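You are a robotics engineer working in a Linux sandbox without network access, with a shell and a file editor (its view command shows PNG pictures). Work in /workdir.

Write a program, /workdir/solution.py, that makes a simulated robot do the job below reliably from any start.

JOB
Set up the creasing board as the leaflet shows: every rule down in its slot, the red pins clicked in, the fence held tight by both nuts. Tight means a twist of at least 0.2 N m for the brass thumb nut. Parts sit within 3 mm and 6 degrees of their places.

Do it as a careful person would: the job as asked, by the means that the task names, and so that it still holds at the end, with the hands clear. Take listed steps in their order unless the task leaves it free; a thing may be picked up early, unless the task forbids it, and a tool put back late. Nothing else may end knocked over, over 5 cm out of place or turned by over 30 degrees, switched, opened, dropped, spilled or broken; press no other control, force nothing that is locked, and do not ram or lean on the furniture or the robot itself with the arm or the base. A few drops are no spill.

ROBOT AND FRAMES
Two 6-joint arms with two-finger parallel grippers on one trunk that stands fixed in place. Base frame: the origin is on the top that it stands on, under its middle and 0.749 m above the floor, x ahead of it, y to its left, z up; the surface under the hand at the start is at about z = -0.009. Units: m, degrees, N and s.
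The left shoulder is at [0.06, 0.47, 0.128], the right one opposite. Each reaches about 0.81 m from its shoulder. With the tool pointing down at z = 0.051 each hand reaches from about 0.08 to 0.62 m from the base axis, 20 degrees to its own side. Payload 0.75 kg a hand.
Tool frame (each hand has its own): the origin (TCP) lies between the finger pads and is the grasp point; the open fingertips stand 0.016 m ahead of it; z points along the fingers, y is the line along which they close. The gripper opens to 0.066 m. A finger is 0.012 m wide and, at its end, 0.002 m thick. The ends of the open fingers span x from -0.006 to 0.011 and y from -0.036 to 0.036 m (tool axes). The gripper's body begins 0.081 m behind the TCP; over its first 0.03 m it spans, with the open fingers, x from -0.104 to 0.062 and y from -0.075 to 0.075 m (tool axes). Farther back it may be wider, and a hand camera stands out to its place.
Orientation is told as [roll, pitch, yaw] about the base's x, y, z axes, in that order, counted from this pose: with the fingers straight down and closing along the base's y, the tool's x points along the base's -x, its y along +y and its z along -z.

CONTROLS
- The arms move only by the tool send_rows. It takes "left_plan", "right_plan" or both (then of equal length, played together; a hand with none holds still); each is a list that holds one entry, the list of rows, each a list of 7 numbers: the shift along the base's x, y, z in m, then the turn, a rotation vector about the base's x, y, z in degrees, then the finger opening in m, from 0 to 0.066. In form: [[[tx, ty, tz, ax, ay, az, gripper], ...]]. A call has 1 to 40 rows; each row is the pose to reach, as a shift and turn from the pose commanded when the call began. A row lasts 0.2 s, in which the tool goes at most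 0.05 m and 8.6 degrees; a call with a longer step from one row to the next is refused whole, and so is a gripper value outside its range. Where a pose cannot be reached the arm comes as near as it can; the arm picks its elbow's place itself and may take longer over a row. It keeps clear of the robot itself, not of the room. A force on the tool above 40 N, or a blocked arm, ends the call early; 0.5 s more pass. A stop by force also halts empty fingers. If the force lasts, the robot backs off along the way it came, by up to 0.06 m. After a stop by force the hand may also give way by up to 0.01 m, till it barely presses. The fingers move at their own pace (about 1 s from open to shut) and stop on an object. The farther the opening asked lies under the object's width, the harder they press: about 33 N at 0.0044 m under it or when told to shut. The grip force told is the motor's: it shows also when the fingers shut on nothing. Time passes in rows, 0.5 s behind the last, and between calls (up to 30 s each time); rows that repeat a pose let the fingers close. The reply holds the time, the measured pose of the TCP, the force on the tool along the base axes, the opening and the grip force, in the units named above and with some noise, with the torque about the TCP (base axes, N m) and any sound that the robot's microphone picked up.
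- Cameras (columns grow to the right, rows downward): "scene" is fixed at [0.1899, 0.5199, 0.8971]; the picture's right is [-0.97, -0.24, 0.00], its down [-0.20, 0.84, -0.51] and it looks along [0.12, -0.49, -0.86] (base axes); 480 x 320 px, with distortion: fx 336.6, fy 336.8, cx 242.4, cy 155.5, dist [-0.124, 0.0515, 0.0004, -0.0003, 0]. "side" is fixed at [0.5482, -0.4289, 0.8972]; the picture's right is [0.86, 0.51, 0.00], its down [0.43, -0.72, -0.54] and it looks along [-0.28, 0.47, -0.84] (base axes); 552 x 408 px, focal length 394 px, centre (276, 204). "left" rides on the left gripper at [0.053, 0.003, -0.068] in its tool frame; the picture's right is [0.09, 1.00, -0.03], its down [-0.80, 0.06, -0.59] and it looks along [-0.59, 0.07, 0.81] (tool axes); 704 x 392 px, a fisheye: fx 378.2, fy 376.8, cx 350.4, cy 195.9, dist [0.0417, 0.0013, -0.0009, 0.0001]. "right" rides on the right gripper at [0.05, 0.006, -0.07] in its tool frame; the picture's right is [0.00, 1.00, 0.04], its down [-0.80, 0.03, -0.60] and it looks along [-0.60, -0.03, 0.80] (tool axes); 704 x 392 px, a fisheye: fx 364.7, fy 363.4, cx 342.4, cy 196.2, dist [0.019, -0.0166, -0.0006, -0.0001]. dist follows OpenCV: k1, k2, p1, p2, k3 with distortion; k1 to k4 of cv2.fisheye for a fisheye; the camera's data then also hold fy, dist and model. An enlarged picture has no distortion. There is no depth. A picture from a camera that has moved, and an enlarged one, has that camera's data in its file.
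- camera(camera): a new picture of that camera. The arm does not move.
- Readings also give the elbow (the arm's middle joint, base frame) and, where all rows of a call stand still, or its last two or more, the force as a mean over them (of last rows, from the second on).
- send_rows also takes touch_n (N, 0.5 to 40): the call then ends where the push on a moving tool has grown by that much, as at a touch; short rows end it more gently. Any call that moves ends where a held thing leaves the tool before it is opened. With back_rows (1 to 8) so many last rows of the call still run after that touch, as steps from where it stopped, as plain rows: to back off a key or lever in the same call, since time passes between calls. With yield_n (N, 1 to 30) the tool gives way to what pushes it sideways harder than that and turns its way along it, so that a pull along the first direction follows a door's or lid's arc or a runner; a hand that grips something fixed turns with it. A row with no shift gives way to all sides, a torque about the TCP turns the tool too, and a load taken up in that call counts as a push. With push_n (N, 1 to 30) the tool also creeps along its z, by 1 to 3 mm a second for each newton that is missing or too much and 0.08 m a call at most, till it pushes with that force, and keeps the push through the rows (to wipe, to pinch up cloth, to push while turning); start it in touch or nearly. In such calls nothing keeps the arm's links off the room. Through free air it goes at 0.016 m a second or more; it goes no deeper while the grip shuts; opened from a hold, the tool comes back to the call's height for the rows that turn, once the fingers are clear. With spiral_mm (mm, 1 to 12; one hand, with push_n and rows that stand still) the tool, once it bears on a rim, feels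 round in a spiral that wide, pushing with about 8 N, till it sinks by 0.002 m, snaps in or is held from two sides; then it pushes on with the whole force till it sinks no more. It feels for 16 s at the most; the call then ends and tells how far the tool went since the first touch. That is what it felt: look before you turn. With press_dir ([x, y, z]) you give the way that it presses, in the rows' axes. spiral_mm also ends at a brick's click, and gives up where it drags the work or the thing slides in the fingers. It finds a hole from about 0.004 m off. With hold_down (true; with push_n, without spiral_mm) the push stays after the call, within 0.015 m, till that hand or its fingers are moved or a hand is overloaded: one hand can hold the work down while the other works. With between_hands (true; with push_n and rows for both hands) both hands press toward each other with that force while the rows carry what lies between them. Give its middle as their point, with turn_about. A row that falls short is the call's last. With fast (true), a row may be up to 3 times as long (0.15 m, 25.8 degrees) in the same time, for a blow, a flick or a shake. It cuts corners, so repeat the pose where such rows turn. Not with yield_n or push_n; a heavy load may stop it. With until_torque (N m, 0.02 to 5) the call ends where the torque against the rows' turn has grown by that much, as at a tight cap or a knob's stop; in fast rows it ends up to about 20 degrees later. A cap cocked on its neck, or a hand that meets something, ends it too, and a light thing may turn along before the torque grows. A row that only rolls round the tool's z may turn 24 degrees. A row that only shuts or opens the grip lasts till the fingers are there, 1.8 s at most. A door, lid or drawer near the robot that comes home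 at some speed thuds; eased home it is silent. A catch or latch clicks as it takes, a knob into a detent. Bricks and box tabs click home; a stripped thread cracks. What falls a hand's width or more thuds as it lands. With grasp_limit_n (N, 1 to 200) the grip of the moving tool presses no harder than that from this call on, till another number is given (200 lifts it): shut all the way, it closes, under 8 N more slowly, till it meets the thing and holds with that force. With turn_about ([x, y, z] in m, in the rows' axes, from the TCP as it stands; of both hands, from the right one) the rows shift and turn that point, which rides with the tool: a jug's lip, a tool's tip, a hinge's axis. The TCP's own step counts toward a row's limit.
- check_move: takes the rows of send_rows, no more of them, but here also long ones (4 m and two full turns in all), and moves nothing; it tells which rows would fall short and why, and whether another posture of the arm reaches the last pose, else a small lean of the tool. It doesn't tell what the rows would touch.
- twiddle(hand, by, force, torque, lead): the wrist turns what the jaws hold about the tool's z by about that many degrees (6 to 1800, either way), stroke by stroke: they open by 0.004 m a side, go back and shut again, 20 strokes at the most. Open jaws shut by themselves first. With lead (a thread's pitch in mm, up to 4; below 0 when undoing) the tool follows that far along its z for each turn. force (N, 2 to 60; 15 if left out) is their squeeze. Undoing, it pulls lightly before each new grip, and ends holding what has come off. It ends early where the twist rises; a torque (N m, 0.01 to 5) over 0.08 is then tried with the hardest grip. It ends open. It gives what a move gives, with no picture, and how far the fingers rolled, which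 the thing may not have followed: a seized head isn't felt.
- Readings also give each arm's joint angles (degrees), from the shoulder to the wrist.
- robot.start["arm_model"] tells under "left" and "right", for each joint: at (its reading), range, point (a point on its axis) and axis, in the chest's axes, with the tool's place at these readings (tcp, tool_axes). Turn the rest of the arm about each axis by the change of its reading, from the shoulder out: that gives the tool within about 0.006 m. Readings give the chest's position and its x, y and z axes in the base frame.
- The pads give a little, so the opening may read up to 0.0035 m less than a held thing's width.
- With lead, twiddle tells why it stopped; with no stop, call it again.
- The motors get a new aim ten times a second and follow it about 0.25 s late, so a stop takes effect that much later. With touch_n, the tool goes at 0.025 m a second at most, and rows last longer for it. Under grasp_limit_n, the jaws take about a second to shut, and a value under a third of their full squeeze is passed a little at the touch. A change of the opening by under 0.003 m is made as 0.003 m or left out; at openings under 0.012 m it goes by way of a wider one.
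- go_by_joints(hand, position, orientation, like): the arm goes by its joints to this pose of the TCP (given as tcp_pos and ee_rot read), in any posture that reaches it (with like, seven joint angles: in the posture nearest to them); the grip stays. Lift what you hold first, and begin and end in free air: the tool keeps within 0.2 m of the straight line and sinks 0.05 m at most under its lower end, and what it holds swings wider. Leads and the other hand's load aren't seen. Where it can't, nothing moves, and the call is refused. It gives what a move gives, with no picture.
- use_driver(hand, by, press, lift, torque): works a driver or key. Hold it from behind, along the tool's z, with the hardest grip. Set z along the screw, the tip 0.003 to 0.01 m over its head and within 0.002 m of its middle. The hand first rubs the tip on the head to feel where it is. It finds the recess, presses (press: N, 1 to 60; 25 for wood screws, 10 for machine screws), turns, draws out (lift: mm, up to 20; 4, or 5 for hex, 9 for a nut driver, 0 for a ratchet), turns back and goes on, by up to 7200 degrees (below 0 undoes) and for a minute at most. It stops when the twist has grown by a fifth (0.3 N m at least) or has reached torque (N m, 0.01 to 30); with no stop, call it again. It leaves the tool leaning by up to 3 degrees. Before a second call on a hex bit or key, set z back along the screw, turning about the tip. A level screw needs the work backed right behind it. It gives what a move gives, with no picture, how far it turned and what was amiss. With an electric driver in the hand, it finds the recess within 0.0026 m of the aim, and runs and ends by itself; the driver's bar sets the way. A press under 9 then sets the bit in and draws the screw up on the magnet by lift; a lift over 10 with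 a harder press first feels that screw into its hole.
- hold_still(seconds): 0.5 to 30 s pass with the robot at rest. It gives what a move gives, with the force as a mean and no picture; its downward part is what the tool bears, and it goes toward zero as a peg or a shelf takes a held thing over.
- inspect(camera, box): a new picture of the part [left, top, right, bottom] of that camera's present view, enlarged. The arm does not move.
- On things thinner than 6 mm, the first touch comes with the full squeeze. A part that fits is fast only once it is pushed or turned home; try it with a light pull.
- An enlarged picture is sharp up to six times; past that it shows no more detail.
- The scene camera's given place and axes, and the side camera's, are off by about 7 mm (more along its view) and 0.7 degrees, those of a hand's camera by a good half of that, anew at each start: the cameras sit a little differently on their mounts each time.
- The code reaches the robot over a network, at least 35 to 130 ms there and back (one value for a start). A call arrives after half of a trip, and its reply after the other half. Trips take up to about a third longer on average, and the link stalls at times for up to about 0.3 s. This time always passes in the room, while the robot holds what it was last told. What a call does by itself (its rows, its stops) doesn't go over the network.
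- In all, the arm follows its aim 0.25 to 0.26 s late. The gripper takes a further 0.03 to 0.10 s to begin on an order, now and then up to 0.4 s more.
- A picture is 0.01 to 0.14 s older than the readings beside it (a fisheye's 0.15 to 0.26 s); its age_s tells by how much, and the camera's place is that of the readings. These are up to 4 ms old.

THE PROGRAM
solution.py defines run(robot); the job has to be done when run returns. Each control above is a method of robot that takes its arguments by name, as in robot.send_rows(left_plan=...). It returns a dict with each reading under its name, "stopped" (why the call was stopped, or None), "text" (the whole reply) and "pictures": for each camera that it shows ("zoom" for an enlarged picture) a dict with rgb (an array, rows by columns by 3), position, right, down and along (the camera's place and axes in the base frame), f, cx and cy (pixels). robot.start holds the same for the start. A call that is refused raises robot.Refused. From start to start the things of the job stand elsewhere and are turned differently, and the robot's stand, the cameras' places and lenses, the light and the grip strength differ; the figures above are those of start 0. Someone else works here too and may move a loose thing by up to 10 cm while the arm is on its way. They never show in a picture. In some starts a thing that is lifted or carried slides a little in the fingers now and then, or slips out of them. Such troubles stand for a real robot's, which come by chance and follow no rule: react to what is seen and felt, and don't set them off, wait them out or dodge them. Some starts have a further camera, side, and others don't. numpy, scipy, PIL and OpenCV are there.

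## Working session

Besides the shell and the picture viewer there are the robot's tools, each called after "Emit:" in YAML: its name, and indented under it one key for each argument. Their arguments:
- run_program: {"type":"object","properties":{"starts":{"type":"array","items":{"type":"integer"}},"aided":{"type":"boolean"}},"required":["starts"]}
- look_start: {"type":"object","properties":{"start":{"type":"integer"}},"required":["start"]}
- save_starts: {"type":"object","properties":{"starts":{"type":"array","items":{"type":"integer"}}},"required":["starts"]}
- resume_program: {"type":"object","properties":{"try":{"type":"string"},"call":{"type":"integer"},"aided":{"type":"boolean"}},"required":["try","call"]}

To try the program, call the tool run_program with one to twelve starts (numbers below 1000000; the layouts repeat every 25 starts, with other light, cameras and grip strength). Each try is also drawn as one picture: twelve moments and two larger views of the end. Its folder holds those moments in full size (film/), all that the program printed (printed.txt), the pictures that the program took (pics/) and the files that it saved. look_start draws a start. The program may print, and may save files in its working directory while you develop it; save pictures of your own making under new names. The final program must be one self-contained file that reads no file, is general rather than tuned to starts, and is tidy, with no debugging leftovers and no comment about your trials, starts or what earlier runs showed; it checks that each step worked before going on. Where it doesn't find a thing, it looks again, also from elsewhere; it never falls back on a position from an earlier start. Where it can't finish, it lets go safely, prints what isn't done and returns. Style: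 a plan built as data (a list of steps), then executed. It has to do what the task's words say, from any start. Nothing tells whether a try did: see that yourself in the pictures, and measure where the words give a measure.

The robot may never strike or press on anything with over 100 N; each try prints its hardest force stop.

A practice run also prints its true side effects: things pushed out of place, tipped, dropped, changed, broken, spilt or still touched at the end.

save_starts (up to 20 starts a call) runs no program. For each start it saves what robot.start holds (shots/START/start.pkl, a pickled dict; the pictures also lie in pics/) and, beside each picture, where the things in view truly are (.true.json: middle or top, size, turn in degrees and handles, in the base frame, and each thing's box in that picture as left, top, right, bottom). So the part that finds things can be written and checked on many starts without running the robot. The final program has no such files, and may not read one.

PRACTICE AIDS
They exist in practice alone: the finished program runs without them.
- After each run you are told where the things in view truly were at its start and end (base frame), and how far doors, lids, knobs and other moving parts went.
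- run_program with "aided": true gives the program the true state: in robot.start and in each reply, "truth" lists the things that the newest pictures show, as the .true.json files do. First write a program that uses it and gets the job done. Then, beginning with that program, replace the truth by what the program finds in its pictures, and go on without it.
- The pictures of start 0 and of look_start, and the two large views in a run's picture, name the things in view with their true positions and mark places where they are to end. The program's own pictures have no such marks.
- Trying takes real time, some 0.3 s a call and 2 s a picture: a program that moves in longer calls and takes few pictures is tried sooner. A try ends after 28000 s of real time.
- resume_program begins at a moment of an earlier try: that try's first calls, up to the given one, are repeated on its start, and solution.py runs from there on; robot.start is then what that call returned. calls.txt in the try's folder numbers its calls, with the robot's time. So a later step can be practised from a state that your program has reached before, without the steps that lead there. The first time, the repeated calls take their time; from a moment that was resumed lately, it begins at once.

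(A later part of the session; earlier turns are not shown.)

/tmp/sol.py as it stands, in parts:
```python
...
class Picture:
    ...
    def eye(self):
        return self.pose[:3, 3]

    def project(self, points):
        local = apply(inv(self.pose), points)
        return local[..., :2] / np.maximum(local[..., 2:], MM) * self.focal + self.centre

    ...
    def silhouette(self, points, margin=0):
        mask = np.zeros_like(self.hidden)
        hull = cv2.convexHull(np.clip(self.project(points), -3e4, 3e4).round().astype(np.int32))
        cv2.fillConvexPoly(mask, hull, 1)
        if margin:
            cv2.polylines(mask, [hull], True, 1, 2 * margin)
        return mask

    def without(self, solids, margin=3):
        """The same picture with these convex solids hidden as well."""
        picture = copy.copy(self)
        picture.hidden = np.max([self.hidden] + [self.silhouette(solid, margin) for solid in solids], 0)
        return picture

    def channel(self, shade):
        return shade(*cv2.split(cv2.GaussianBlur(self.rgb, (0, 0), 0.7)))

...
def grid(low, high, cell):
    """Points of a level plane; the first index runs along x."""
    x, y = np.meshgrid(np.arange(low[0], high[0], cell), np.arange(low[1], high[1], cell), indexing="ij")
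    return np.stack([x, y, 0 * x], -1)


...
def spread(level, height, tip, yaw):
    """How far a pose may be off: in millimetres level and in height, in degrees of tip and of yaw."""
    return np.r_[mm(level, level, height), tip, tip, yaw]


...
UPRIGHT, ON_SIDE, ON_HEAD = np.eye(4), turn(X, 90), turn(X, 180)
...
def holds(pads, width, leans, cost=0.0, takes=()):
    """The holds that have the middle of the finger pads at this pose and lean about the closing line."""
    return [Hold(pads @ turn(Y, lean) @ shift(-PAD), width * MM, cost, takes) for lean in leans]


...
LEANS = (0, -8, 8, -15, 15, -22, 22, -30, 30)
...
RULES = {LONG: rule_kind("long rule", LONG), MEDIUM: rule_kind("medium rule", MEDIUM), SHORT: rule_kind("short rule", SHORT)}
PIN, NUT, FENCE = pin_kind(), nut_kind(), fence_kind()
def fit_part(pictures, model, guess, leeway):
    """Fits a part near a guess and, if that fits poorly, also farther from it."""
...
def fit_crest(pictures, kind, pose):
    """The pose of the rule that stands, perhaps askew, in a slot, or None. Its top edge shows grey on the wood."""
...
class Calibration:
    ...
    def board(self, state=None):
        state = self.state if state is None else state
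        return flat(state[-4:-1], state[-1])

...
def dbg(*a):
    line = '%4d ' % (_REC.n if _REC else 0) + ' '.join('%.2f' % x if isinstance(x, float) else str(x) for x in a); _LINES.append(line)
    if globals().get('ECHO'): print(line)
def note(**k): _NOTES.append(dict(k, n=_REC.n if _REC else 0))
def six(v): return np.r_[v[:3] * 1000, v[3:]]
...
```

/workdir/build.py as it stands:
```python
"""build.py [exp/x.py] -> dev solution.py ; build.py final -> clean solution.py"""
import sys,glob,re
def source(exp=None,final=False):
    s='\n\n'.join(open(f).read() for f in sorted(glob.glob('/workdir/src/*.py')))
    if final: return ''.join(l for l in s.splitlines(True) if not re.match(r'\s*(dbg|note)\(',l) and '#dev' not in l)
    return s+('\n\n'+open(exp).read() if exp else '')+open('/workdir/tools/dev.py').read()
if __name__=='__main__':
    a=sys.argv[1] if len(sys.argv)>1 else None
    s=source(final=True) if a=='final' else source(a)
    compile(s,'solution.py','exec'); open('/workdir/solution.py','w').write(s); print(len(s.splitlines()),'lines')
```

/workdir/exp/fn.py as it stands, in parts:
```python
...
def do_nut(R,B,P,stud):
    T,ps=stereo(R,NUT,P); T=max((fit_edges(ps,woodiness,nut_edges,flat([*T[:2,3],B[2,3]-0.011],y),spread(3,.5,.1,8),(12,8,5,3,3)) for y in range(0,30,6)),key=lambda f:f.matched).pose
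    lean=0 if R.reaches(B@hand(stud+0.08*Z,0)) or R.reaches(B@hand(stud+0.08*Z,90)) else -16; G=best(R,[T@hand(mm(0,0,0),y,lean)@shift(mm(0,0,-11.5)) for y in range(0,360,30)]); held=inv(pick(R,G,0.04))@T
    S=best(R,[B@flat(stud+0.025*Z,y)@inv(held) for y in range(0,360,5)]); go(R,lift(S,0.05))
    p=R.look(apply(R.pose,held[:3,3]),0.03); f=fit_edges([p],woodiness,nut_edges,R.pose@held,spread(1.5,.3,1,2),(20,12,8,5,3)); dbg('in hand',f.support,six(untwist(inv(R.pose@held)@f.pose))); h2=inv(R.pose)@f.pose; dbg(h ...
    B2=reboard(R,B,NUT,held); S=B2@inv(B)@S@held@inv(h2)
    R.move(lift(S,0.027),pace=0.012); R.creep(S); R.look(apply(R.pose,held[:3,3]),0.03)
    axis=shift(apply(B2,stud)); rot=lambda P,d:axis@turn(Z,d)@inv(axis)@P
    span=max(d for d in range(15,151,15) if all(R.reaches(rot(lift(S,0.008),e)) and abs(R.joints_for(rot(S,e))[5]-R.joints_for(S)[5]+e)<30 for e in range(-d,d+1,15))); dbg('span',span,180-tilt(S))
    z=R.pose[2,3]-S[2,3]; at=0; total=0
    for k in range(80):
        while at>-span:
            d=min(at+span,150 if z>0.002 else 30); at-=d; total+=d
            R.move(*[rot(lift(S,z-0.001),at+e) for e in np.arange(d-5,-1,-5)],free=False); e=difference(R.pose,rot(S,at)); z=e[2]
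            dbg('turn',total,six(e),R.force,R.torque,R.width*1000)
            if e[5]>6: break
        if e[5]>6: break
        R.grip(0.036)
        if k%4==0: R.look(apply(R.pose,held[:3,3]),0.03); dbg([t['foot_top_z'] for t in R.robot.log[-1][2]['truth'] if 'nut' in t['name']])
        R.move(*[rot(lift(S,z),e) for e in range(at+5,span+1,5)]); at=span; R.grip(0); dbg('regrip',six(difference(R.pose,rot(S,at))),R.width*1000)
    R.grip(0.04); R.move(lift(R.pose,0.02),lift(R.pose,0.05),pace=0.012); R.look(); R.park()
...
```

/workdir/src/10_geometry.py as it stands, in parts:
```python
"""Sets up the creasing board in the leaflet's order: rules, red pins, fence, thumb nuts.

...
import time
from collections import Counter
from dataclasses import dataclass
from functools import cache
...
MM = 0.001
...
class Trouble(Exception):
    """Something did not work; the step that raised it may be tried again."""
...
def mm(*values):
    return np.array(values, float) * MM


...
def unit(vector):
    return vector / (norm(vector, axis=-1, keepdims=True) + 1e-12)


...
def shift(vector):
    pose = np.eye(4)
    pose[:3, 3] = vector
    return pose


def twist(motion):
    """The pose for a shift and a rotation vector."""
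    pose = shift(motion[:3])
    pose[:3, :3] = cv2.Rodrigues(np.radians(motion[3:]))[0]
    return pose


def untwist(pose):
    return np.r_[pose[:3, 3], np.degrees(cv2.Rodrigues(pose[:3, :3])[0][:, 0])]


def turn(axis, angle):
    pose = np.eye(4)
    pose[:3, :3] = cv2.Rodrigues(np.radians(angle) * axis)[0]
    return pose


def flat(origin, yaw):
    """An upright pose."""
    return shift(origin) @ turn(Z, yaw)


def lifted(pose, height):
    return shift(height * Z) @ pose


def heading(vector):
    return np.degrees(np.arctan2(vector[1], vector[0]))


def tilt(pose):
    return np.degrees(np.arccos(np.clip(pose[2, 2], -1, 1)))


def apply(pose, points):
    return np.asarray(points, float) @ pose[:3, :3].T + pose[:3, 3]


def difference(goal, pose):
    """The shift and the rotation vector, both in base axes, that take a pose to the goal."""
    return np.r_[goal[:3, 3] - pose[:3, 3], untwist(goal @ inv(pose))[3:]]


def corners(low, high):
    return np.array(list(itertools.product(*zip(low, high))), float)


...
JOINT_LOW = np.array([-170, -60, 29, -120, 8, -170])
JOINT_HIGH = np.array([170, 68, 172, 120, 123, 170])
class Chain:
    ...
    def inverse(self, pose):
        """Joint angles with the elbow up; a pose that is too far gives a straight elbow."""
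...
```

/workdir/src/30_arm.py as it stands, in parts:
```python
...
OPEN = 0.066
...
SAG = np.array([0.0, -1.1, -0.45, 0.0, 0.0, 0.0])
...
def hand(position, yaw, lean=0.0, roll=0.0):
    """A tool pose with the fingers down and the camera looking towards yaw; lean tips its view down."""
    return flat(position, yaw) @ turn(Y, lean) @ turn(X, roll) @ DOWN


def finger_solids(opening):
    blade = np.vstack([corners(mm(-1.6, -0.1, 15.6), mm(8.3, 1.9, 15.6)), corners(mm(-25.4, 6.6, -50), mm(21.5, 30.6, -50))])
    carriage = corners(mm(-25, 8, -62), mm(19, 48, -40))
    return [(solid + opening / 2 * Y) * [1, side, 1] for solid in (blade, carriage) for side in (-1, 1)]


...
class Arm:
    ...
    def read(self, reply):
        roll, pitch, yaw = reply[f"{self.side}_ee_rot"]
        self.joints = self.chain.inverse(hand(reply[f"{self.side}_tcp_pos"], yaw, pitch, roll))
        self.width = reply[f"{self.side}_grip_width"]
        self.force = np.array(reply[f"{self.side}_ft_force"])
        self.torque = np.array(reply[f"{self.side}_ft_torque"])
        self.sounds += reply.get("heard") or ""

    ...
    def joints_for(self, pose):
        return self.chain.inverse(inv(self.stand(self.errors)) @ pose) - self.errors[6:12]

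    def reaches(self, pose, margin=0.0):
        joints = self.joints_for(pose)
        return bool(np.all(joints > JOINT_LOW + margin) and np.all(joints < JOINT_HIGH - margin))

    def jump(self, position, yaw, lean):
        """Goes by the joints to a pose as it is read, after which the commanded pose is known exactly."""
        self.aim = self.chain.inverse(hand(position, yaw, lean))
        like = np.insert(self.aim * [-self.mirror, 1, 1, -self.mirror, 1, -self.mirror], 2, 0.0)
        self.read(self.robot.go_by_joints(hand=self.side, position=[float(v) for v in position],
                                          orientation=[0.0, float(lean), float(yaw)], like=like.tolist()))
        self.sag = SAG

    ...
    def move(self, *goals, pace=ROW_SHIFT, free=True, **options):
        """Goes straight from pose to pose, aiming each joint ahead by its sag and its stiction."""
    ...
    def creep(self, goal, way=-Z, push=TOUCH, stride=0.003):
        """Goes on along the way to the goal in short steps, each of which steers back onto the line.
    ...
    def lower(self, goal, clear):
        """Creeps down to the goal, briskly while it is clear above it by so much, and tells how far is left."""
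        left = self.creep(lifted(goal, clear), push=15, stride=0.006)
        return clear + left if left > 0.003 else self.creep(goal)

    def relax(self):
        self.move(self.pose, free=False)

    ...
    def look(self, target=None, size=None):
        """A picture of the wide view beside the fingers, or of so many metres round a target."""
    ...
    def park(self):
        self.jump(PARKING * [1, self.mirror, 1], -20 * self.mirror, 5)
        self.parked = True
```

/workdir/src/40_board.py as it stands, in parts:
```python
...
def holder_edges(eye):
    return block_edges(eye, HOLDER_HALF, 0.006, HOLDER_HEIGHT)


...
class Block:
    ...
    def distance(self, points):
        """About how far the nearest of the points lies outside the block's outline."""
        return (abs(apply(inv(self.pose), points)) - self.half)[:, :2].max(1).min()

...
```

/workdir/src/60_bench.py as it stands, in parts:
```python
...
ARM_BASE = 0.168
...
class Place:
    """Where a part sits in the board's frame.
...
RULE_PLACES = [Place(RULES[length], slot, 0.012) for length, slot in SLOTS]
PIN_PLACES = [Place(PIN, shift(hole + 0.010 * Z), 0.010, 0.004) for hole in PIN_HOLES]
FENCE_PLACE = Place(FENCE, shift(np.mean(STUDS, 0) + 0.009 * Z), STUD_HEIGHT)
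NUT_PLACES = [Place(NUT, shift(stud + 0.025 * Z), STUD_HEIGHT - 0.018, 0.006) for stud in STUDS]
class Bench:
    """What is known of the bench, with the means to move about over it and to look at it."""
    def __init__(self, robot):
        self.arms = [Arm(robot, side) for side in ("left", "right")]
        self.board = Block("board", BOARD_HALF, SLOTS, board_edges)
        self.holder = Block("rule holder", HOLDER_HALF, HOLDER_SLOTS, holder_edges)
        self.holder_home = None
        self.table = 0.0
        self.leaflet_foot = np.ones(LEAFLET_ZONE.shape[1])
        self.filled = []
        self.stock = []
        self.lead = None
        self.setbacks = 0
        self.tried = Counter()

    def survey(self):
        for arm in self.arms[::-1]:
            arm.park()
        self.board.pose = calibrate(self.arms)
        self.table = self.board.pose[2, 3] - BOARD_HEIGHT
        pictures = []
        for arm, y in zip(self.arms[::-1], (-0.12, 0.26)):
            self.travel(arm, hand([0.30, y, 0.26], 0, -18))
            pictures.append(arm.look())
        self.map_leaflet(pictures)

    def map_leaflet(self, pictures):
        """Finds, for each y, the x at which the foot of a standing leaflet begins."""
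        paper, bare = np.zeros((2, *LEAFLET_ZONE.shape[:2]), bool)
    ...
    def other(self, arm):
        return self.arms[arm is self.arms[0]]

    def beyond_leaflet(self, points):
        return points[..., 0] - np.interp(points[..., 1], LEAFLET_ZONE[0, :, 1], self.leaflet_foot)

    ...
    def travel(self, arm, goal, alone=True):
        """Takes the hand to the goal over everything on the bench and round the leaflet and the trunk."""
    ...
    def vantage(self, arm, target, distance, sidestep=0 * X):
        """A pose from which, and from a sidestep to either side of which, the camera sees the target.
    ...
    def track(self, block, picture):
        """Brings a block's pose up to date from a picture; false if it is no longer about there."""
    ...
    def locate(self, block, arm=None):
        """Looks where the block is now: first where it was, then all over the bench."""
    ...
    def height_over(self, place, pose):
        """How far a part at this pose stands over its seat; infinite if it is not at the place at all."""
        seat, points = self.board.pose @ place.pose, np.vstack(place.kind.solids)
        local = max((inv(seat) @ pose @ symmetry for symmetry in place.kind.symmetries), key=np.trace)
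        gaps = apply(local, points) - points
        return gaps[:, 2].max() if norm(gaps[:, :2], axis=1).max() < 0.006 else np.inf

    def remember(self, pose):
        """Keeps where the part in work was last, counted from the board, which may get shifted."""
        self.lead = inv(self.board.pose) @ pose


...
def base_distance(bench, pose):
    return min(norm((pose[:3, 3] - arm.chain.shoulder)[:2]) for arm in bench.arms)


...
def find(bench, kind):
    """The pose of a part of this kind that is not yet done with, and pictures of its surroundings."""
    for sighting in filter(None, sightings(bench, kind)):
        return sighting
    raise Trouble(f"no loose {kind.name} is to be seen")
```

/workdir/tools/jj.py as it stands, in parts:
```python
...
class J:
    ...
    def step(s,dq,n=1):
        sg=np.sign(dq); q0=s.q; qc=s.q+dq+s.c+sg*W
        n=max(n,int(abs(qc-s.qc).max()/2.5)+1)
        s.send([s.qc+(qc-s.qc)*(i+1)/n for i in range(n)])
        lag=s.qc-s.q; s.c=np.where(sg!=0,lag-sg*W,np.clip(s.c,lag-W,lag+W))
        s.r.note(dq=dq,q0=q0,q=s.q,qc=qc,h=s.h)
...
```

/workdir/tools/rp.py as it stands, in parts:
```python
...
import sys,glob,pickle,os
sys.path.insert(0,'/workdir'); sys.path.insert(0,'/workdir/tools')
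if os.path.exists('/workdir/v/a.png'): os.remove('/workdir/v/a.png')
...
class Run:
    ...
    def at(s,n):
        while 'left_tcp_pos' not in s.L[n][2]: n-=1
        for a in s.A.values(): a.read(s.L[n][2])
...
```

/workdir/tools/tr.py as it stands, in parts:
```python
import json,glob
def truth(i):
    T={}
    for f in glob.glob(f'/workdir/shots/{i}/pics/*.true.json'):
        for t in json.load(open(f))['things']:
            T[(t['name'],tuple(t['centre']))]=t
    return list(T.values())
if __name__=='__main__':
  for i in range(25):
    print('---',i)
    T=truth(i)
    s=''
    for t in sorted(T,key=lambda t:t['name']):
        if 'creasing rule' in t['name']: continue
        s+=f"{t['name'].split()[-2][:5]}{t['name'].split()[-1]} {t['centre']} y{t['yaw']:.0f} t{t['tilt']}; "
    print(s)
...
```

```bash
cd /workdir; cat > src/70_handling.py <<'E'
# ---------------------------------------------------------------------------------- choosing holds

# Where a part can wait for the other hand or for a better hold; a pin is laid down there.
STOPOVERS = (RULE_PLACES + [Place(NUT, shift(mm(x, -20, 7))) for x in (-108, -40, 0, 40, 108)]
             + [Place(FENCE, shift(mm(0, y, 21))) for y in (-94, -40, 0)]
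             + [Place(PIN, flat(mm(x, -20, z), yaw) @ turn(Y, lean))
                for x in (-35, 35) for yaw in (0, 180) for z, lean in ((15, 40), (7, 90))])
STOPOVER_COST = 24
HANDOVER_COST = 30
HOVER = 0.035
NO_WAY = (np.inf, None)


@dataclass(eq=False)
class Load:
    """A part in a hand: where it is to go, the hold that was meant, and its pose in the tool frame."""
    target: Place
    hold: Hold
    pose: np.ndarray

    @property
    def kind(self):
        return self.target.kind


def opening_for(hold):
    return max(hold.width + 0.014, 0.02)


def awkwardness(bench, arm, tool, rise=HOVER):
    """A cost, about in degrees of lean, of coming straight down to this tool pose."""
    lean = 180 - tilt(tool)
    if lean > 42 or not arm.reaches(lifted(tool, rise), -2):
        return np.inf
    joints, room = arm.joints_for(tool), bench.room(arm, tool)
    if room < 0 or abs(joints[5]) > 162 or not arm.reaches(tool):
        return np.inf
    return lean + 0.02 * abs(joints[5]) + max(0, 55 - joints[2]) + 1500 * max(0, 0.02 - room)


def crowding(pictures, kind, pose):
    """Makes a function that tells how much of the fingers' way down no picture shows to be free."""
    maps = []
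    for picture in pictures:
        hues = cv2.GaussianBlur(picture.channel(chroma), (0, 0), 2)
        own = np.any([picture.silhouette(solid, 5) for solid in kind.at(pose)], 0)
        near = np.any([picture.silhouette(solid, 50) for solid in kind.at(pose)], 0) & ~own
        maps.append(np.float32(own | (norm(hues - np.median(hues[near], 0), axis=2) < 10)))
    finger = np.array([corners(mm(-4 - 0.36 * h, 0, 15.5 - h), mm(11 + 0.2 * h, 4 + 0.44 * h, 15.5 - h)) for h in (3, 12, 25, 45)])

    def cost(tool, opening):
        points = apply(tool, np.hstack([(finger + opening / 2 * Y) * [1, side, 1] for side in (-1, 1)]))
        free = [np.multiply(*picture.read(image, picture.project(points))) for picture, image in zip(pictures, maps)]
        return (1 - np.max(free, 0)).mean(1) @ [120, 70, 40, 25] if free else 0.0

    return cost


def grasps(bench, kind, pose, pictures=()):
    """For each arm and hold that can get at a part: the cost, and the best of the part's equal poses."""
    def cost(arm, hold, tool):
        awkward = awkwardness(bench, arm, tool)
        if awkward == np.inf:
            return awkward
        scraping = max(0, floor - apply(tool, np.vstack(finger_solids(opening_for(hold))))[:, 2].min())
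        failures = sum(norm(difference(tool, other) / spread(15, 15, 12, 12)) < 1 for other in bench.tried)
        return hold.cost + awkward / 2 + crowded(tool, opening_for(hold)) + 10 * scraping / MM + 10 * failures

    crowded, floor = crowding(pictures, kind, pose), np.vstack(kind.at(pose))[:, 2].min()
    poses = [pose @ symmetry for symmetry in kind.symmetries]
    options = [(*min(((cost(arm, hold, pose @ hold.tool), pose) for pose in poses), key=first), arm, hold)
               for arm in bench.arms for hold in kind.holds]
    return [option for option in options if option[0] < np.inf]


def best_seat(bench, arm, hold, place):
    """The cost of setting a part that is held so in a place, and the best of its equal poses there."""
    poses = [bench.board.pose @ place.pose @ symmetry for symmetry in place.kind.symmetries]
    return min(((awkwardness(bench, arm, pose @ hold.tool, place.entry + HOVER), pose) for pose in poses), key=first)


def delivery_costs(bench):
    """Makes a function that tells the cost of bringing a held part to a place, with any handovers."""
    @cache
    def cost(arm, hold, place):
        direct = best_seat(bench, arm, hold, place)[0]
        if direct < np.inf or not hold.takes:
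            return direct
        return HANDOVER_COST + min(cost(bench.other(arm), take, place) for take in hold.takes)

    return cost


def next_leg(bench, place, pose, pictures):
    """The part's pose, the arm and the hold to take it by, and its target: its place or a stopover."""
    def cheapest(options, target):
        legs = [(cost + delivery(arm, hold, target), (pose, arm, hold, target)) for cost, pose, arm, hold in options]
        return min(legs, key=first, default=NO_WAY)

    kind, delivery = place.kind, delivery_costs(bench)
    options = grasps(bench, kind, pose, pictures)
    best = cheapest(options, place)
    for stopover in STOPOVERS:
        if stopover.kind is kind and stopover not in [place, *bench.filled] and best[0] > STOPOVER_COST:
            cost, leg = cheapest(options, stopover)
            if cost + STOPOVER_COST < best[0]:
                onward, _ = cheapest(grasps(bench, kind, bench.board.pose @ stopover.pose), place)
                best = min(best, (cost + STOPOVER_COST + onward, leg), key=first)
    if best[0] == np.inf:
        raise Trouble(f"no hand can get at the {kind.name}")
    dbg('leg', best[0], best[1][1].side, kind.holds.index(best[1][2]), 'place' if best[1][3] is place else best[1][3].pose[:3, 3] * 1000)
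    return best[1]


# ---------------------------------------------------------------------------------------- handling

HOLDER_LEEWAY = 0.043
MISSES = [mm(x, y, 0) for x, y in ((0, 0), (0, 0), (1.6, 0), (-1.6, 0), (0, 1.2), (0, -1.2),
                                   (3.2, 0), (-3.2, 0), (0, 2.2), (0, -2.2), (4.8, 0), (-4.8, 0))]


def is_standing_rule(kind, hold):
    """Seen from above, such a rule shows no more than its top edge."""
    return kind in RULES.values() and not hold.takes


def grips(arm, hold):
    return max(hold.width - 0.0035, 0.0003) < arm.width < hold.width + 0.0015


def close_on(arm, kind, pose, hold):
    """Shuts the fingers on a part, which squares it up between them, and gives its pose in the tool frame."""
    arm.grip(0.0)
    offset = untwist(inv(arm.pose) @ pose @ hold.tool)
    dbg('close', arm.width * 1000, six(offset))
    if not grips(arm, hold):
        raise Trouble(f"the fingers did not get the {kind.name}")
    return twist(offset * [1, 0, 1, 0, 1, 0]) @ inv(hold.tool)


def second_look(arm, kind, pose, hold):
    """The part's pose as the hand that hovers over it sees it."""
    pictures = [arm.look(pose[:3, 3], kind.radius + 0.04)]
    if is_standing_rule(kind, hold):
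        there = fit_crest(pictures, kind, pose if pose[2, 2] > 0 else pose @ ON_HEAD) is not None
    else:
        up = abs(pose[2, :3])
        fit = fit_part(pictures, kind.edges, pose, np.r_[MM * (1.2 - up), np.degrees(0.0007 / kind.radius) * (0.1 + up)])
        note(hover=kind.name, pose=pose, fit=fit.pose, support=fit.support)
        dbg('hover', fit.matched, fit.support, six(difference(fit.pose, pose)))
        there, pose = fit.support > 0.45, fit.pose
    if not there:
        raise Trouble(f"the {kind.name} is no longer where it was")
    return pose


def take_hold(bench, arm, kind, pose, hold):
    """Comes down on a part, grips it and gives its pose in the tool frame."""
    arm.opening = opening_for(hold)
    bench.travel(arm, lifted(pose @ hold.tool, HOVER))
    pose = second_look(arm, kind, pose, hold)
    left = arm.lower(pose @ hold.tool, 0.018)
    if left > 0.003:
        raise Trouble(f"the fingers do not get down beside the {kind.name}")
    if left > MM:
        arm.relax()
    return close_on(arm, kind, pose, hold)


def holder_slide(bench, rules):
    """The least slide of the holder after which the rules at these poses are clear of the arm's own base."""
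    def cost(slide):
        moved = shift(slide) @ bench.holder.pose
        outline = apply(moved, holder_edges(Z)[:, :3])
        room = min(bench.board.distance(outline) - 0.006, -bench.beyond_leaflet(outline).max() - 0.01,
                   HOLDER_LEEWAY - norm(difference(moved, bench.holder_home)[:3]))
        lack = ARM_BASE + 0.02 - min(base_distance(bench, shift(slide) @ pose) for pose in rules)
        return np.inf if slide.any() and room < 0 else norm(slide) + 4 * max(0, lack)

    return min(0.004 * grid((-11, -11), (12, 12), 1).reshape(-1, 3), key=cost)


def pick(bench, place, pose, pictures):
    """Lifts a part for its next leg. A rule first draws its holder along if the other rules need that."""
    pose, arm, hold, target = next_leg(bench, place, pose, pictures)
    bench.tried.append(pose @ hold.tool)
    arm.load = Load(target, hold, take_hold(bench, arm, place.kind, pose, hold))
    others = [rule for _, rule in bench.stock if norm(difference(rule, pose)[:3]) > 0.01]
    if 0 < len(others) < len(bench.stock):
        slide = holder_slide(bench, others)
        dbg('slide', slide * 1000) if slide.any() else 0  #dev
        arm.creep(shift(slide) @ arm.pose, unit(slide), push=30)
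    arm.move(lifted(arm.pose, 0.022), pace=0.005)


def release(arm):
    """Lets the arm go slack, opens the fingers and lifts them off."""
    arm.load = None
    arm.relax()
    arm.grip(min(arm.width + 0.013, OPEN))
    arm.move(lifted(arm.pose, 0.025), pace=0.008)


def see_load(arm):
    """Feels whether the part is still in the fingers, and looks how it sits in them now."""
    load = arm.load
    if not grips(arm, load.hold):
        raise Trouble(f"the {load.kind.name} has slipped")
    expected, closing = arm.pose @ load.pose, abs(load.pose[1, :3])
    if is_standing_rule(load.kind, load.hold):
        arm.look(expected[:3, 3], load.kind.radius + 0.025); note(load=load.kind.name, pose=expected)  #dev
        return
    leeway = np.r_[MM * (2.2 - 2 * closing), 0.7 + 3 * closing]
    fit = fit_part([arm.look(expected[:3, 3], load.kind.radius + 0.025)], load.kind.edges, expected, leeway)
    note(load=load.kind.name, pose=expected, fit=fit.pose, support=fit.support)
    dbg('load', arm.width * 1000, fit.matched, fit.support, six(untwist(inv(expected) @ fit.pose)))
    if fit.support > 0.5:
        load.pose = inv(arm.pose) @ fit.pose


def meeting(bench, giver):
    """Where the part is to be held out, and the other hand's hold. The two hands meet in a V."""
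    taker, load, delivery = bench.other(giver), giver.load, delivery_costs(bench)
    best = NO_WAY
    for take in load.hold.takes:
        cost = delivery(taker, take, load.target)
        giving, taking = load.hold.tool[:3, 2], take.tool[:3, 2]
        vee = np.eye(4)
        vee[:3, :3] = unit(np.array([giving - taking, np.cross(giving, taking), -giving - taking]))
        for bearing in range(30, 151, 15) if cost < best[0] else ():
            part = flat([0.25, 0, bench.table + 0.14], bearing * taker.mirror) @ vee
            offer = part @ inv(load.pose)
            poses = [(arm, pose @ shift(back * Z)) for arm, pose in ((giver, offer), (taker, part @ take.tool)) for back in (0, -0.07)]
            margin = min(arm.margin(pose) for arm, pose in poses)
            if margin > 5 and min(bench.room(arm, pose) for arm, pose in poses) > 0.02:
                best = min(best, (cost + max(0, 25 - margin), (offer, take)), key=first)
    if best[1] is None:
        put_down(bench, giver)
        raise Trouble("the hands cannot meet")
    return best[1]


def hand_over(bench, giver):
    """Passes the part to the other hand, which takes it from another side."""
    taker, load = bench.other(giver), giver.load
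    offer, take = meeting(bench, giver)
    bench.travel(giver, offer)
    see_load(giver)
    pose = giver.pose @ load.pose
    taker.opening = opening_for(take)
    bench.travel(taker, pose @ take.tool @ shift(-0.07 * Z), alone=False)
    picture = taker.look(pose[:3, 3], load.kind.radius + 0.03)
    picture = picture.without([apply(giver.pose, solid) for solid in finger_solids(giver.width)], 6)
    fit = fit_part([picture], load.kind.edges, pose, spread(1.5, 0.5, 1, 0.5))
    note(offered=load.kind.name, pose=pose, fit=fit.pose, support=fit.support)
    dbg('offered', fit.matched, fit.support, six(untwist(inv(pose) @ fit.pose)))
    pose = fit.pose if fit.support > 0.45 else pose
    grasp = pose @ take.tool
    taker.move(grasp @ shift(-0.028 * Z), pace=0.012)
    if taker.creep(grasp, grasp[:3, 2], push=22) > 0.003:
        raise Trouble("the taking hand was held up")
    taker.load, giver.load = Load(load.target, take, close_on(taker, load.kind, pose, take)), None
    giver.grip(opening_for(load.hold))
    giver.move(giver.pose @ shift(-0.02 * Z), giver.pose @ shift(-0.07 * Z), pace=0.012)
    return taker


def insert(bench, arm):
    """Lowers the held part onto its target, a little aside each time, until it has entered."""
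    load, place = arm.load, arm.load.target
    target = inv(bench.board.pose) @ best_seat(bench, arm, load.hold, place)[1]

    def hover():
        bench.travel(arm, lifted(bench.board.pose @ target @ inv(load.pose), place.entry + HOVER))

    for attempt, miss in enumerate(MISSES):
        hover()
        see_load(arm)
        if not bench.track(bench.board, arm.look().without(load.kind.at(arm.pose @ load.pose), 8)):
            bench.locate(bench.board, arm)
            hover()
        seat = bench.board.pose @ target @ shift(miss) @ inv(load.pose)
        left = arm.lower(lifted(seat, -0.004), place.entry + 0.016) - 0.004
        dbg('INSERT', load.kind.name, attempt, left * 1000)
        depth_known = attempt < 4 and not place.catch
        if left < 0.004 or (left < (place.entry + max(place.catch, 0.005)) / 2 and not depth_known):
            return True
        arm.move(lifted(arm.pose, 0.015), pace=0.008)
    return False


def put_down(bench, arm):
    """Lays the held part on the middle of the board."""
    pose = bench.vantage(arm, apply(bench.board.pose, mm(0, -20, 0)), 0.08)
    bench.travel(arm, pose)
    arm.creep(lifted(pose, -0.07))
    bench.remember(arm.pose @ arm.load.pose)
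    release(arm)


def deliver(bench, arm):
    """Brings the held part to its target and lets it go."""
    target = arm.load.target
    while arm.load.hold.takes and best_seat(bench, arm, arm.load.hold, target)[0] == np.inf:
        arm = hand_over(bench, arm)
    if not insert(bench, arm):
        put_down(bench, arm)
        raise Trouble(f"the {target.kind.name} does not go into its place")
    bench.lead = target.pose
    bench.tried.clear()
    release(arm)


def recover(bench):
    """Frees the hands after a trouble. A part stays in the fingers only if it is still held as meant."""
    for arm in sorted(bench.arms, key=lambda arm: arm.load is not None):
        if arm.parked:
            continue
        arm.relax()
        if arm.load and arm.width < 0.0004:
            lost, arm.load = arm.pose @ arm.load.pose, None
            bench.remember(lifted(lost, bench.table + 0.015 - lost[2, 3]))
        if not arm.load:
            arm.grip(max(arm.opening, min(arm.width + 0.013, OPEN)))
        back = arm.pose @ shift(-0.05 * Z)
        if arm.reaches(back, -4):
            arm.move(back, pace=0.008)
        if arm.load and not grips(arm, arm.load.hold):
            put_down(bench, arm)
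        bench.park(arm)


# --------------------------------------------------------------------------------------- fastening

PITCH = 0.001
# Torques about the tool's axis in N m, as read: the wrist's friction adds up to a tenth.
SNUG, TIGHT = 0.17, 0.30


def click_in(bench, place, pose):
    """Presses on a pin's head with the shut fingertips, ever harder, until it is heard to snap in."""
    options = [(*best_seat(bench, arm, hold, place), arm, hold) for arm in bench.arms for hold in PIN.holds]
    _, seat, arm, hold = min(options, key=first)
    beyond = lifted(seat @ hold.tool, 0.007)
    arm.opening = 0.0
    bench.travel(arm, lifted(beyond, place.catch + HOVER))
    arm.lower(beyond, place.catch + 0.014)
    for push in range(10, 35, 3):
        if any("snap" in arm.sounds for arm in bench.arms):
            break
        arm.creep(beyond, push=push, stride=0.002)
    arm.creep(beyond, stride=0.002)
    dbg('CLICK', [a.sounds for a in bench.arms], push)
    arm.relax()
    arm.move(lifted(arm.pose, 0.025), pace=0.008)


def best_stroke(bench, pose):
    """The nut's pose to begin at, the arm, the hold and the sweep of the handiest clockwise stroke."""
    best = NO_WAY
    poses = [pose @ turn(Z, -angle) for angle in range(0, 360, 15)]
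    for arm, hold in itertools.product(bench.arms, NUT.holds):
        costs = [awkwardness(bench, arm, pose @ hold.tool) for pose in poses]
        for begin, steps in itertools.product(range(0, len(poses), 2), range(2, 21)):
            cost = np.roll(costs, -begin)[:steps + 1].max() + 180 / steps + 3 * arm.parked
            best = min(best, (cost, (poses[begin], arm, hold, 15 * steps)), key=first)
    if best[1] is None:
        raise Trouble("no hand can turn the thumb nut")
    return best[1]


def stroke(arm, centre, sweep, slack):
    """Turns the gripped nut clockwise, feeling the twist once the slack is used up.

    Tells how far it turned and whether the nut came tight.
    """
    def tool(angle):
        return flat(centre - angle / 360 * PITCH * Z, -angle) @ shift(-centre) @ begin

    begin, angle, twists = arm.pose, 0.0, [0.0]
    while angle < sweep:
        end = min(max(slack, angle + (5 if twists[-1] > SNUG else 15)), sweep)
        arm.move(*map(tool, np.linspace(end, angle, int((end - angle) // 30) + 1, endpoint=False)[::-1]), free=False)
        angle = end
        twists.append(-arm.torque @ arm.pose[:3, 2])
        if min(twists[-2:]) > TIGHT or min(twists[-7:]) > SNUG:
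            dbg('twists', np.array(twists), 'TIGHT')
            return angle, True
    dbg('twists', np.array(twists))
    return angle, False


def screw_tight(bench, place, pose):
    """Runs a nut down its stud, stroke by stroke, until it is tight at two grips in a row."""
    slack, was_tight = (bench.height_over(place, pose) - 0.0025) / PITCH * 360, False
    for _ in range(60):
        pose, arm, hold, sweep = best_stroke(bench, flat(pose[:3, 3], heading(pose[:3, 0])))
        grip = take_hold(bench, arm, NUT, pose, hold)
        turned, tight = stroke(arm, (arm.pose @ grip)[:3, 3], sweep, slack)
        pose, slack = arm.pose @ grip, slack - turned
        dbg('stroke', arm.side, NUT.holds.index(hold), sweep, turned, slack, (pose - bench.board.pose @ place.pose)[:3, 3] * 1000, arm.force)
        release(arm)
        if tight and was_tight:
            return
        was_tight = tight
    raise Trouble("the thumb nut does not come tight")
E
cat > src/90_plan.py <<'E'
# ---------------------------------------------------------------------------------------- the plan

ROUNDS = 16
SEATED = 0.0025


@dataclass
class Step:
    """A step of the leaflet: the places to fill and, if it takes more than setting down, how."""
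    name: str
    places: list
    fasten: object = None


PLAN = [
    Step("the long rules down in their slots", RULE_PLACES[:2]),
    Step("the medium rules down in their slots", RULE_PLACES[2:4]),
    Step("the short rules down in their slots", RULE_PLACES[4:]),
    Step("the red pins clicked in", PIN_PLACES, click_in),
    Step("the fence on its studs", [FENCE_PLACE]),
    Step("both thumb nuts tight", NUT_PLACES, screw_tight),
]


def advance(bench, step, place):
    """Looks where the part is and does the next thing with it. True once it is seen to be home and fast."""
    if not any(arm.load for arm in bench.arms):
        pose, pictures = find(bench, place.kind)
        height = bench.height_over(place, pose)
        dbg('height', place.kind.name, height * 1000)
        if height < SEATED and (step.fasten is None or place in bench.fastened):
            return True
        if step.fasten and height < place.catch + SEATED:
            step.fasten(bench, place, pose)
            bench.fastened.append(place)
            return False
        pick(bench, place, pose, pictures)
    deliver(bench, next(arm for arm in bench.arms if arm.load))
    return False


def persist(bench, action, *arguments):
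    """Repeats an action until it reports that it is through, freeing the hands after each trouble."""
    bench.setbacks, troubled = 0, False
    for _ in range(ROUNDS):
        try:
            if troubled:
                recover(bench)
            troubled = False
            if action(bench, *arguments):
                return True
        except (Trouble, bench.robot.Refused) as trouble:
            dbg('TROUBLE', trouble)
            print(f"Setback: {trouble}")
            bench.setbacks, troubled = bench.setbacks + 1, True
    return False


def carry_out(bench, step):
    """Fills a step's places, the one farthest from the holder first, so that the nearer serve as stopovers."""
    def nearness(place):
        return -norm(difference(bench.board.pose @ place.pose, bench.holder.pose)[:3])

    for place in sorted(step.places, key=nearness):
        dbg('STEP', place.kind.name)
        bench.begin_part()
        if not persist(bench, advance, step, place):
            return False
        bench.filled.append(place)
        note(filled=[(RULE_PLACES + PIN_PLACES + [FENCE_PLACE] + NUT_PLACES).index(p) for p in bench.filled])
    return True


def clear_hands(bench):
    for arm in bench.arms:
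        if arm.load:
            put_down(bench, arm)
        bench.park(arm)
    return True


def run(robot):
    bench, undone = Bench(robot), list(PLAN)
    if persist(bench, Bench.survey):
        while undone and carry_out(bench, undone[0]):
            undone.pop(0)
    persist(bench, clear_hands)
    print("Not done: " + "; ".join(step.name for step in undone) if undone else "The creasing board is set up.")
E
python3 - <<'E'
def edit(p):
    global s,path
    path=p; s=open(p).read()
def rep(a,b):
    global s
    assert s.count(a)==1,(s.count(a),a)
    s=s.replace(a,b); open(path,'w').write(s)
edit('/workdir/src/30_arm.py')
rep('''    def reaches(self, pose, margin=0.0):
        joints = self.joints_for(pose)
        return bool(np.all(joints > JOINT_LOW + margin) and np.all(joints < JOINT_HIGH - margin))
''','''    def margin(self, pose):
        """How near, in degrees, a joint comes to its limit at this pose."""
        joints = self.joints_for(pose)
        return min(*(joints - JOINT_LOW), *(JOINT_HIGH - joints))

    def reaches(self, pose, margin=0.0):
        return self.margin(pose) > margin
''')
rep('''        self.aim = self.chain.inverse(hand(position, yaw, lean))
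        like = np.insert(self.aim *''','''        aim = self.chain.inverse(hand(position, yaw, lean))
        like = np.insert(aim *''')
rep('''like=like.tolist()))
        self.sag = SAG''','''like=like.tolist()))
        self.aim, self.sag = aim, SAG''')
edit('/workdir/src/60_bench.py')
rep('''        self.arms = [Arm''','''        self.robot = robot
        self.arms = [Arm''')
rep('''        self.filled = []
        self.stock = []
        self.lead = None
        self.setbacks = 0
        self.tried = Counter()

    def survey(self):
''','''        self.stock, self.filled, self.fastened = [], [], []
        self.lead, self.tried = None, []
        self.setbacks, self.troubled = 0, False

    def begin_part(self):
        self.lead, self.tried = None, []
        for arm in self.arms:
            arm.sounds = ""

    def survey(self):
        """Calibrates the arms, and finds the board, the leaflet and the rule holder."""
''')
rep('''        self.map_leaflet(pictures)
''','''        self.map_leaflet(pictures)
        self.locate(self.holder)
        return True
''')
edit('/workdir/src/10_geometry.py')
rep("from collections import Counter\n","")
edit('/workdir/src/90_plan.py')
rep('''    bench.setbacks, troubled = 0, False
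''','''    bench.setbacks = 0
''')
rep('''            if troubled:
                recover(bench)
            troubled = False
''','''            if bench.troubled:
                recover(bench)
            bench.troubled = False
''')
rep("bench.setbacks, troubled = bench.setbacks + 1, True","bench.setbacks, bench.troubled = bench.setbacks + 1, True")
E
cat > tools/ed.py <<'E'
def edit(p):
    global s,path
    import glob
    path=glob.glob(f'/workdir/src/{p}*')[0] if '/' not in p else p; s=open(path).read()
def rep(a,b):
    global s
    assert s.count(a)==1,(s.count(a),a)
    s=s.replace(a,b); open(path,'w').write(s)
E
cat > tools/offline.py <<'E'
"""offline.py starts..: planner on the true layouts"""
import sys; sys.path.insert(0,'/workdir/tools')
import rp
from rp import *
from tr import truth
rp.ECHO=False
def make(i):
    T=truth(i); S=pickle.load(open(f'/workdir/shots/{i}/start.pkl','rb')); b=Bench(type('R',(),dict(start=S)))
    B=[t for t in T if t['name']=='creasing board']
    if not B: return None,T
    b.table=B[0]['foot_top_z'][0]; b.board.pose=flat([*B[0]['centre'][:2],b.table+0.018],B[0]['yaw'])
    return b,T
def route(b,place,pose):
    s=''
    for _ in range(4):
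        try: g,arm,hold,target=next_leg(b,place,pose,[])
        except Trouble as e: return s+'FAIL'
        s+=f'{arm.side[0]}{rp._LINES[-1].split()[2][:-3]}'
        while hold.takes and best_seat(b,arm,hold,target)[0]==np.inf:
            arm.load=Load(target,hold,inv(hold.tool))
            try: o,hold=meeting(b,arm)
            except Exception: return s+'NOMEET'
            finally: arm.load=None
            arm=b.other(arm); s+='h'
        if target is place: return s
        pose=b.board.pose@target.pose; s+='>'
        if place.kind is PIN and tilt(pose)<60: pose=lifted(pose@turn(Y,50),-0.008)
    return s+'LOOP'
if __name__=='__main__':
  for i in map(int,sys.argv[1:]):
    b,T=make(i); t0=time.time()
    if b is None: print(i,'no board'); continue
    out=[]
    for name,places in (('long creasing rule',RULE_PLACES[:2]),('medium creasing rule',RULE_PLACES[2:4]),('short creasing rule',RULE_PLACES[4:]),('red side pin',PIN_PLACES),('blue fence bar',[FENCE_PLACE]),('brass thumb nut',NUT_PLACES)):
        things=[t for t in T if t['name']==name]; H=[t for t in T if 'rule' in t['name']]; hc=np.mean([t['centre'] for t in H],0) if H else mm(300,350,0)
        for place,t in zip(sorted(places,key=lambda p:-norm((b.board.pose@p.pose)[:3,3]-hc)),things):
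            P=flat(t['centre'],t['yaw'])@turn(X,90 if t['tilt']==90 else 0)
            d=base_distance(b,P)
            if d<0.186: P=shift((0.186-d)*unit((P[:3,3]-b.arms[0].chain.shoulder)*[1,1,0]))@P
            out.append(route(b,place,P))
            if place.kind is NUT:
                _,a,h,sw=best_stroke(b,b.board.pose@place.pose); out[-1]+=f'[{a.side[0]}{LEANS[NUT.holds.index(h)]}:{sw}]'
            b.filled.append(place)
        out.append('|')
    print(i,' '.join(out),round(time.time()-t0),flush=True)
E
python3 build.py; (python3 tools/offline.py $(seq 0 12) > /tmp/o1 2>&1 & python3 tools/offline.py $(seq 13 24) > /tmp/o2 2>&1; wait); cat /tmp/o1 /tmp/o2
```

```text
1898 lines
0 l17 l1 | l51 l1 | l33>r8 l25 l1 l1 | r30h r30h | r25 | r1[r0:300] r41>l17[l-15:90] | 3
1 l1 l1 | l3 l1 | l28 l2 l1 l1 | r30h r30h | r37>l8 | r22[r-22:90] r24>l0[l0:285] | 3
2 no board
3 l2 l2 | l0 l1 | l0 l1 l0 l1 | r30h r30h | r1 | r0[r0:210] r0[r0:300] | 2
4 l1 l1 | l1 l1 | l0 l1 l1 l1 | r30h r30h | r31>l1 | l0[l0:300] l9[l0:300] | 2
5 l6 l1 | l25>r0 l1 | l26>r0 l1 l3 l1 | r56>l30h r21 | r9 | r0[r0:285] r0[r0:300] | 2
6 l1 l1 | l1 l1 | l1 l10 l1 l1 | r30h r30h | l32 | l27[l-15:90] r24>l0[l0:300] | 3
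7 l1 l1 | l2 l1 | l1 l2 l2 l1 | r30h r31h | r53>l1 | r34>l10[l0:300] r24>l0[l0:300] | 2
8 l1 l1 | l2 l1 | l2 l1 l2 l1 | r30h r30h | l4 | l20[l0:300] r30>l0[l0:300] | 2
9 l1 l1 | l2 l1 | l2 l2 l3 l1 | r30h r30h | l32 | r23[l0:300] r24>l0[l0:285] | 3
10 l1 l1 | l11 l1 | l39 l2 l2 l1 | r30h r30h | r59>l22 | r30[r-30:90] r31>l0[l0:300] | 3
11 l1 l1 | l1 l1 | l1 l5 l1 l1 | r30h r30h | r44>l1 | r36>l12[l0:300] r24>l0[l0:300] | 3
12 l1 l1 | l2 l1 | l1 l2 l2 l1 | r30h r30h | l44 | r22[l0:300] r24>l0[l0:300] | 2
13 l1 l1 | l2 l1 | l2 l2 l2 l1 | r30h r35h | l9 | r0[r0:240] r24>l0[l0:300] | 2
14 no board
15 l1 l1 | l8 l1 | l37 l2 l1 l1 | r30h r30h | r67 | r26[r-22:75] l25[l0:300] | 3
16 l1 l1 | l1 l1 | l1 l1 l1 l1 | r30h r30h | r48>l1 | l16[l0:300] l48[l0:300] | 2
17 l1 l1 | l1 l1 | l2 l1 l1 l1 | r30h r30h | l5 | l7[l0:300] r40>l0[l0:300] | 2
18 l1 l1 | l2 l1 | l2 l1 l2 l1 | r30h r30h | r39>l1 | r22[l0:300] r24>l0[l0:300] | 2
19 l2 l1 | l1 l1 | l1 l1 l2 l2 | r30h l53 | r1 | r12[l0:300] r0[l0:300] | 1
20 l0 l0 | l1 l1 | l1 l9 l1 l1 | r30h r30h | r25>l0 | l18[l0:300] r24>l0[l0:300] | 3
21 l1 l1 | l2 l1 | l29 l2 l1 l1 | r30h r30h | r66>l19 | l32[l-30:90] r32>l8[l0:300] | 3
22 l1 l1 | l1 l1 | l1 l1 l1 l1 | r30h r80>r37h | r46>l1 | l12[l0:300] r24>l0[l0:300] | 3
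23 l1 l1 | l1 l1 | l1 l1 l1 l1 | r30h r30h | l2 | l13[l0:300] l4[l0:300] | 2
24 l1 l1 | l1 l1 | l1 l21 l1 l1 | r30h r30h | r53>l5 | l22[l-22:90] r29>l5[l0:300] | 3
```

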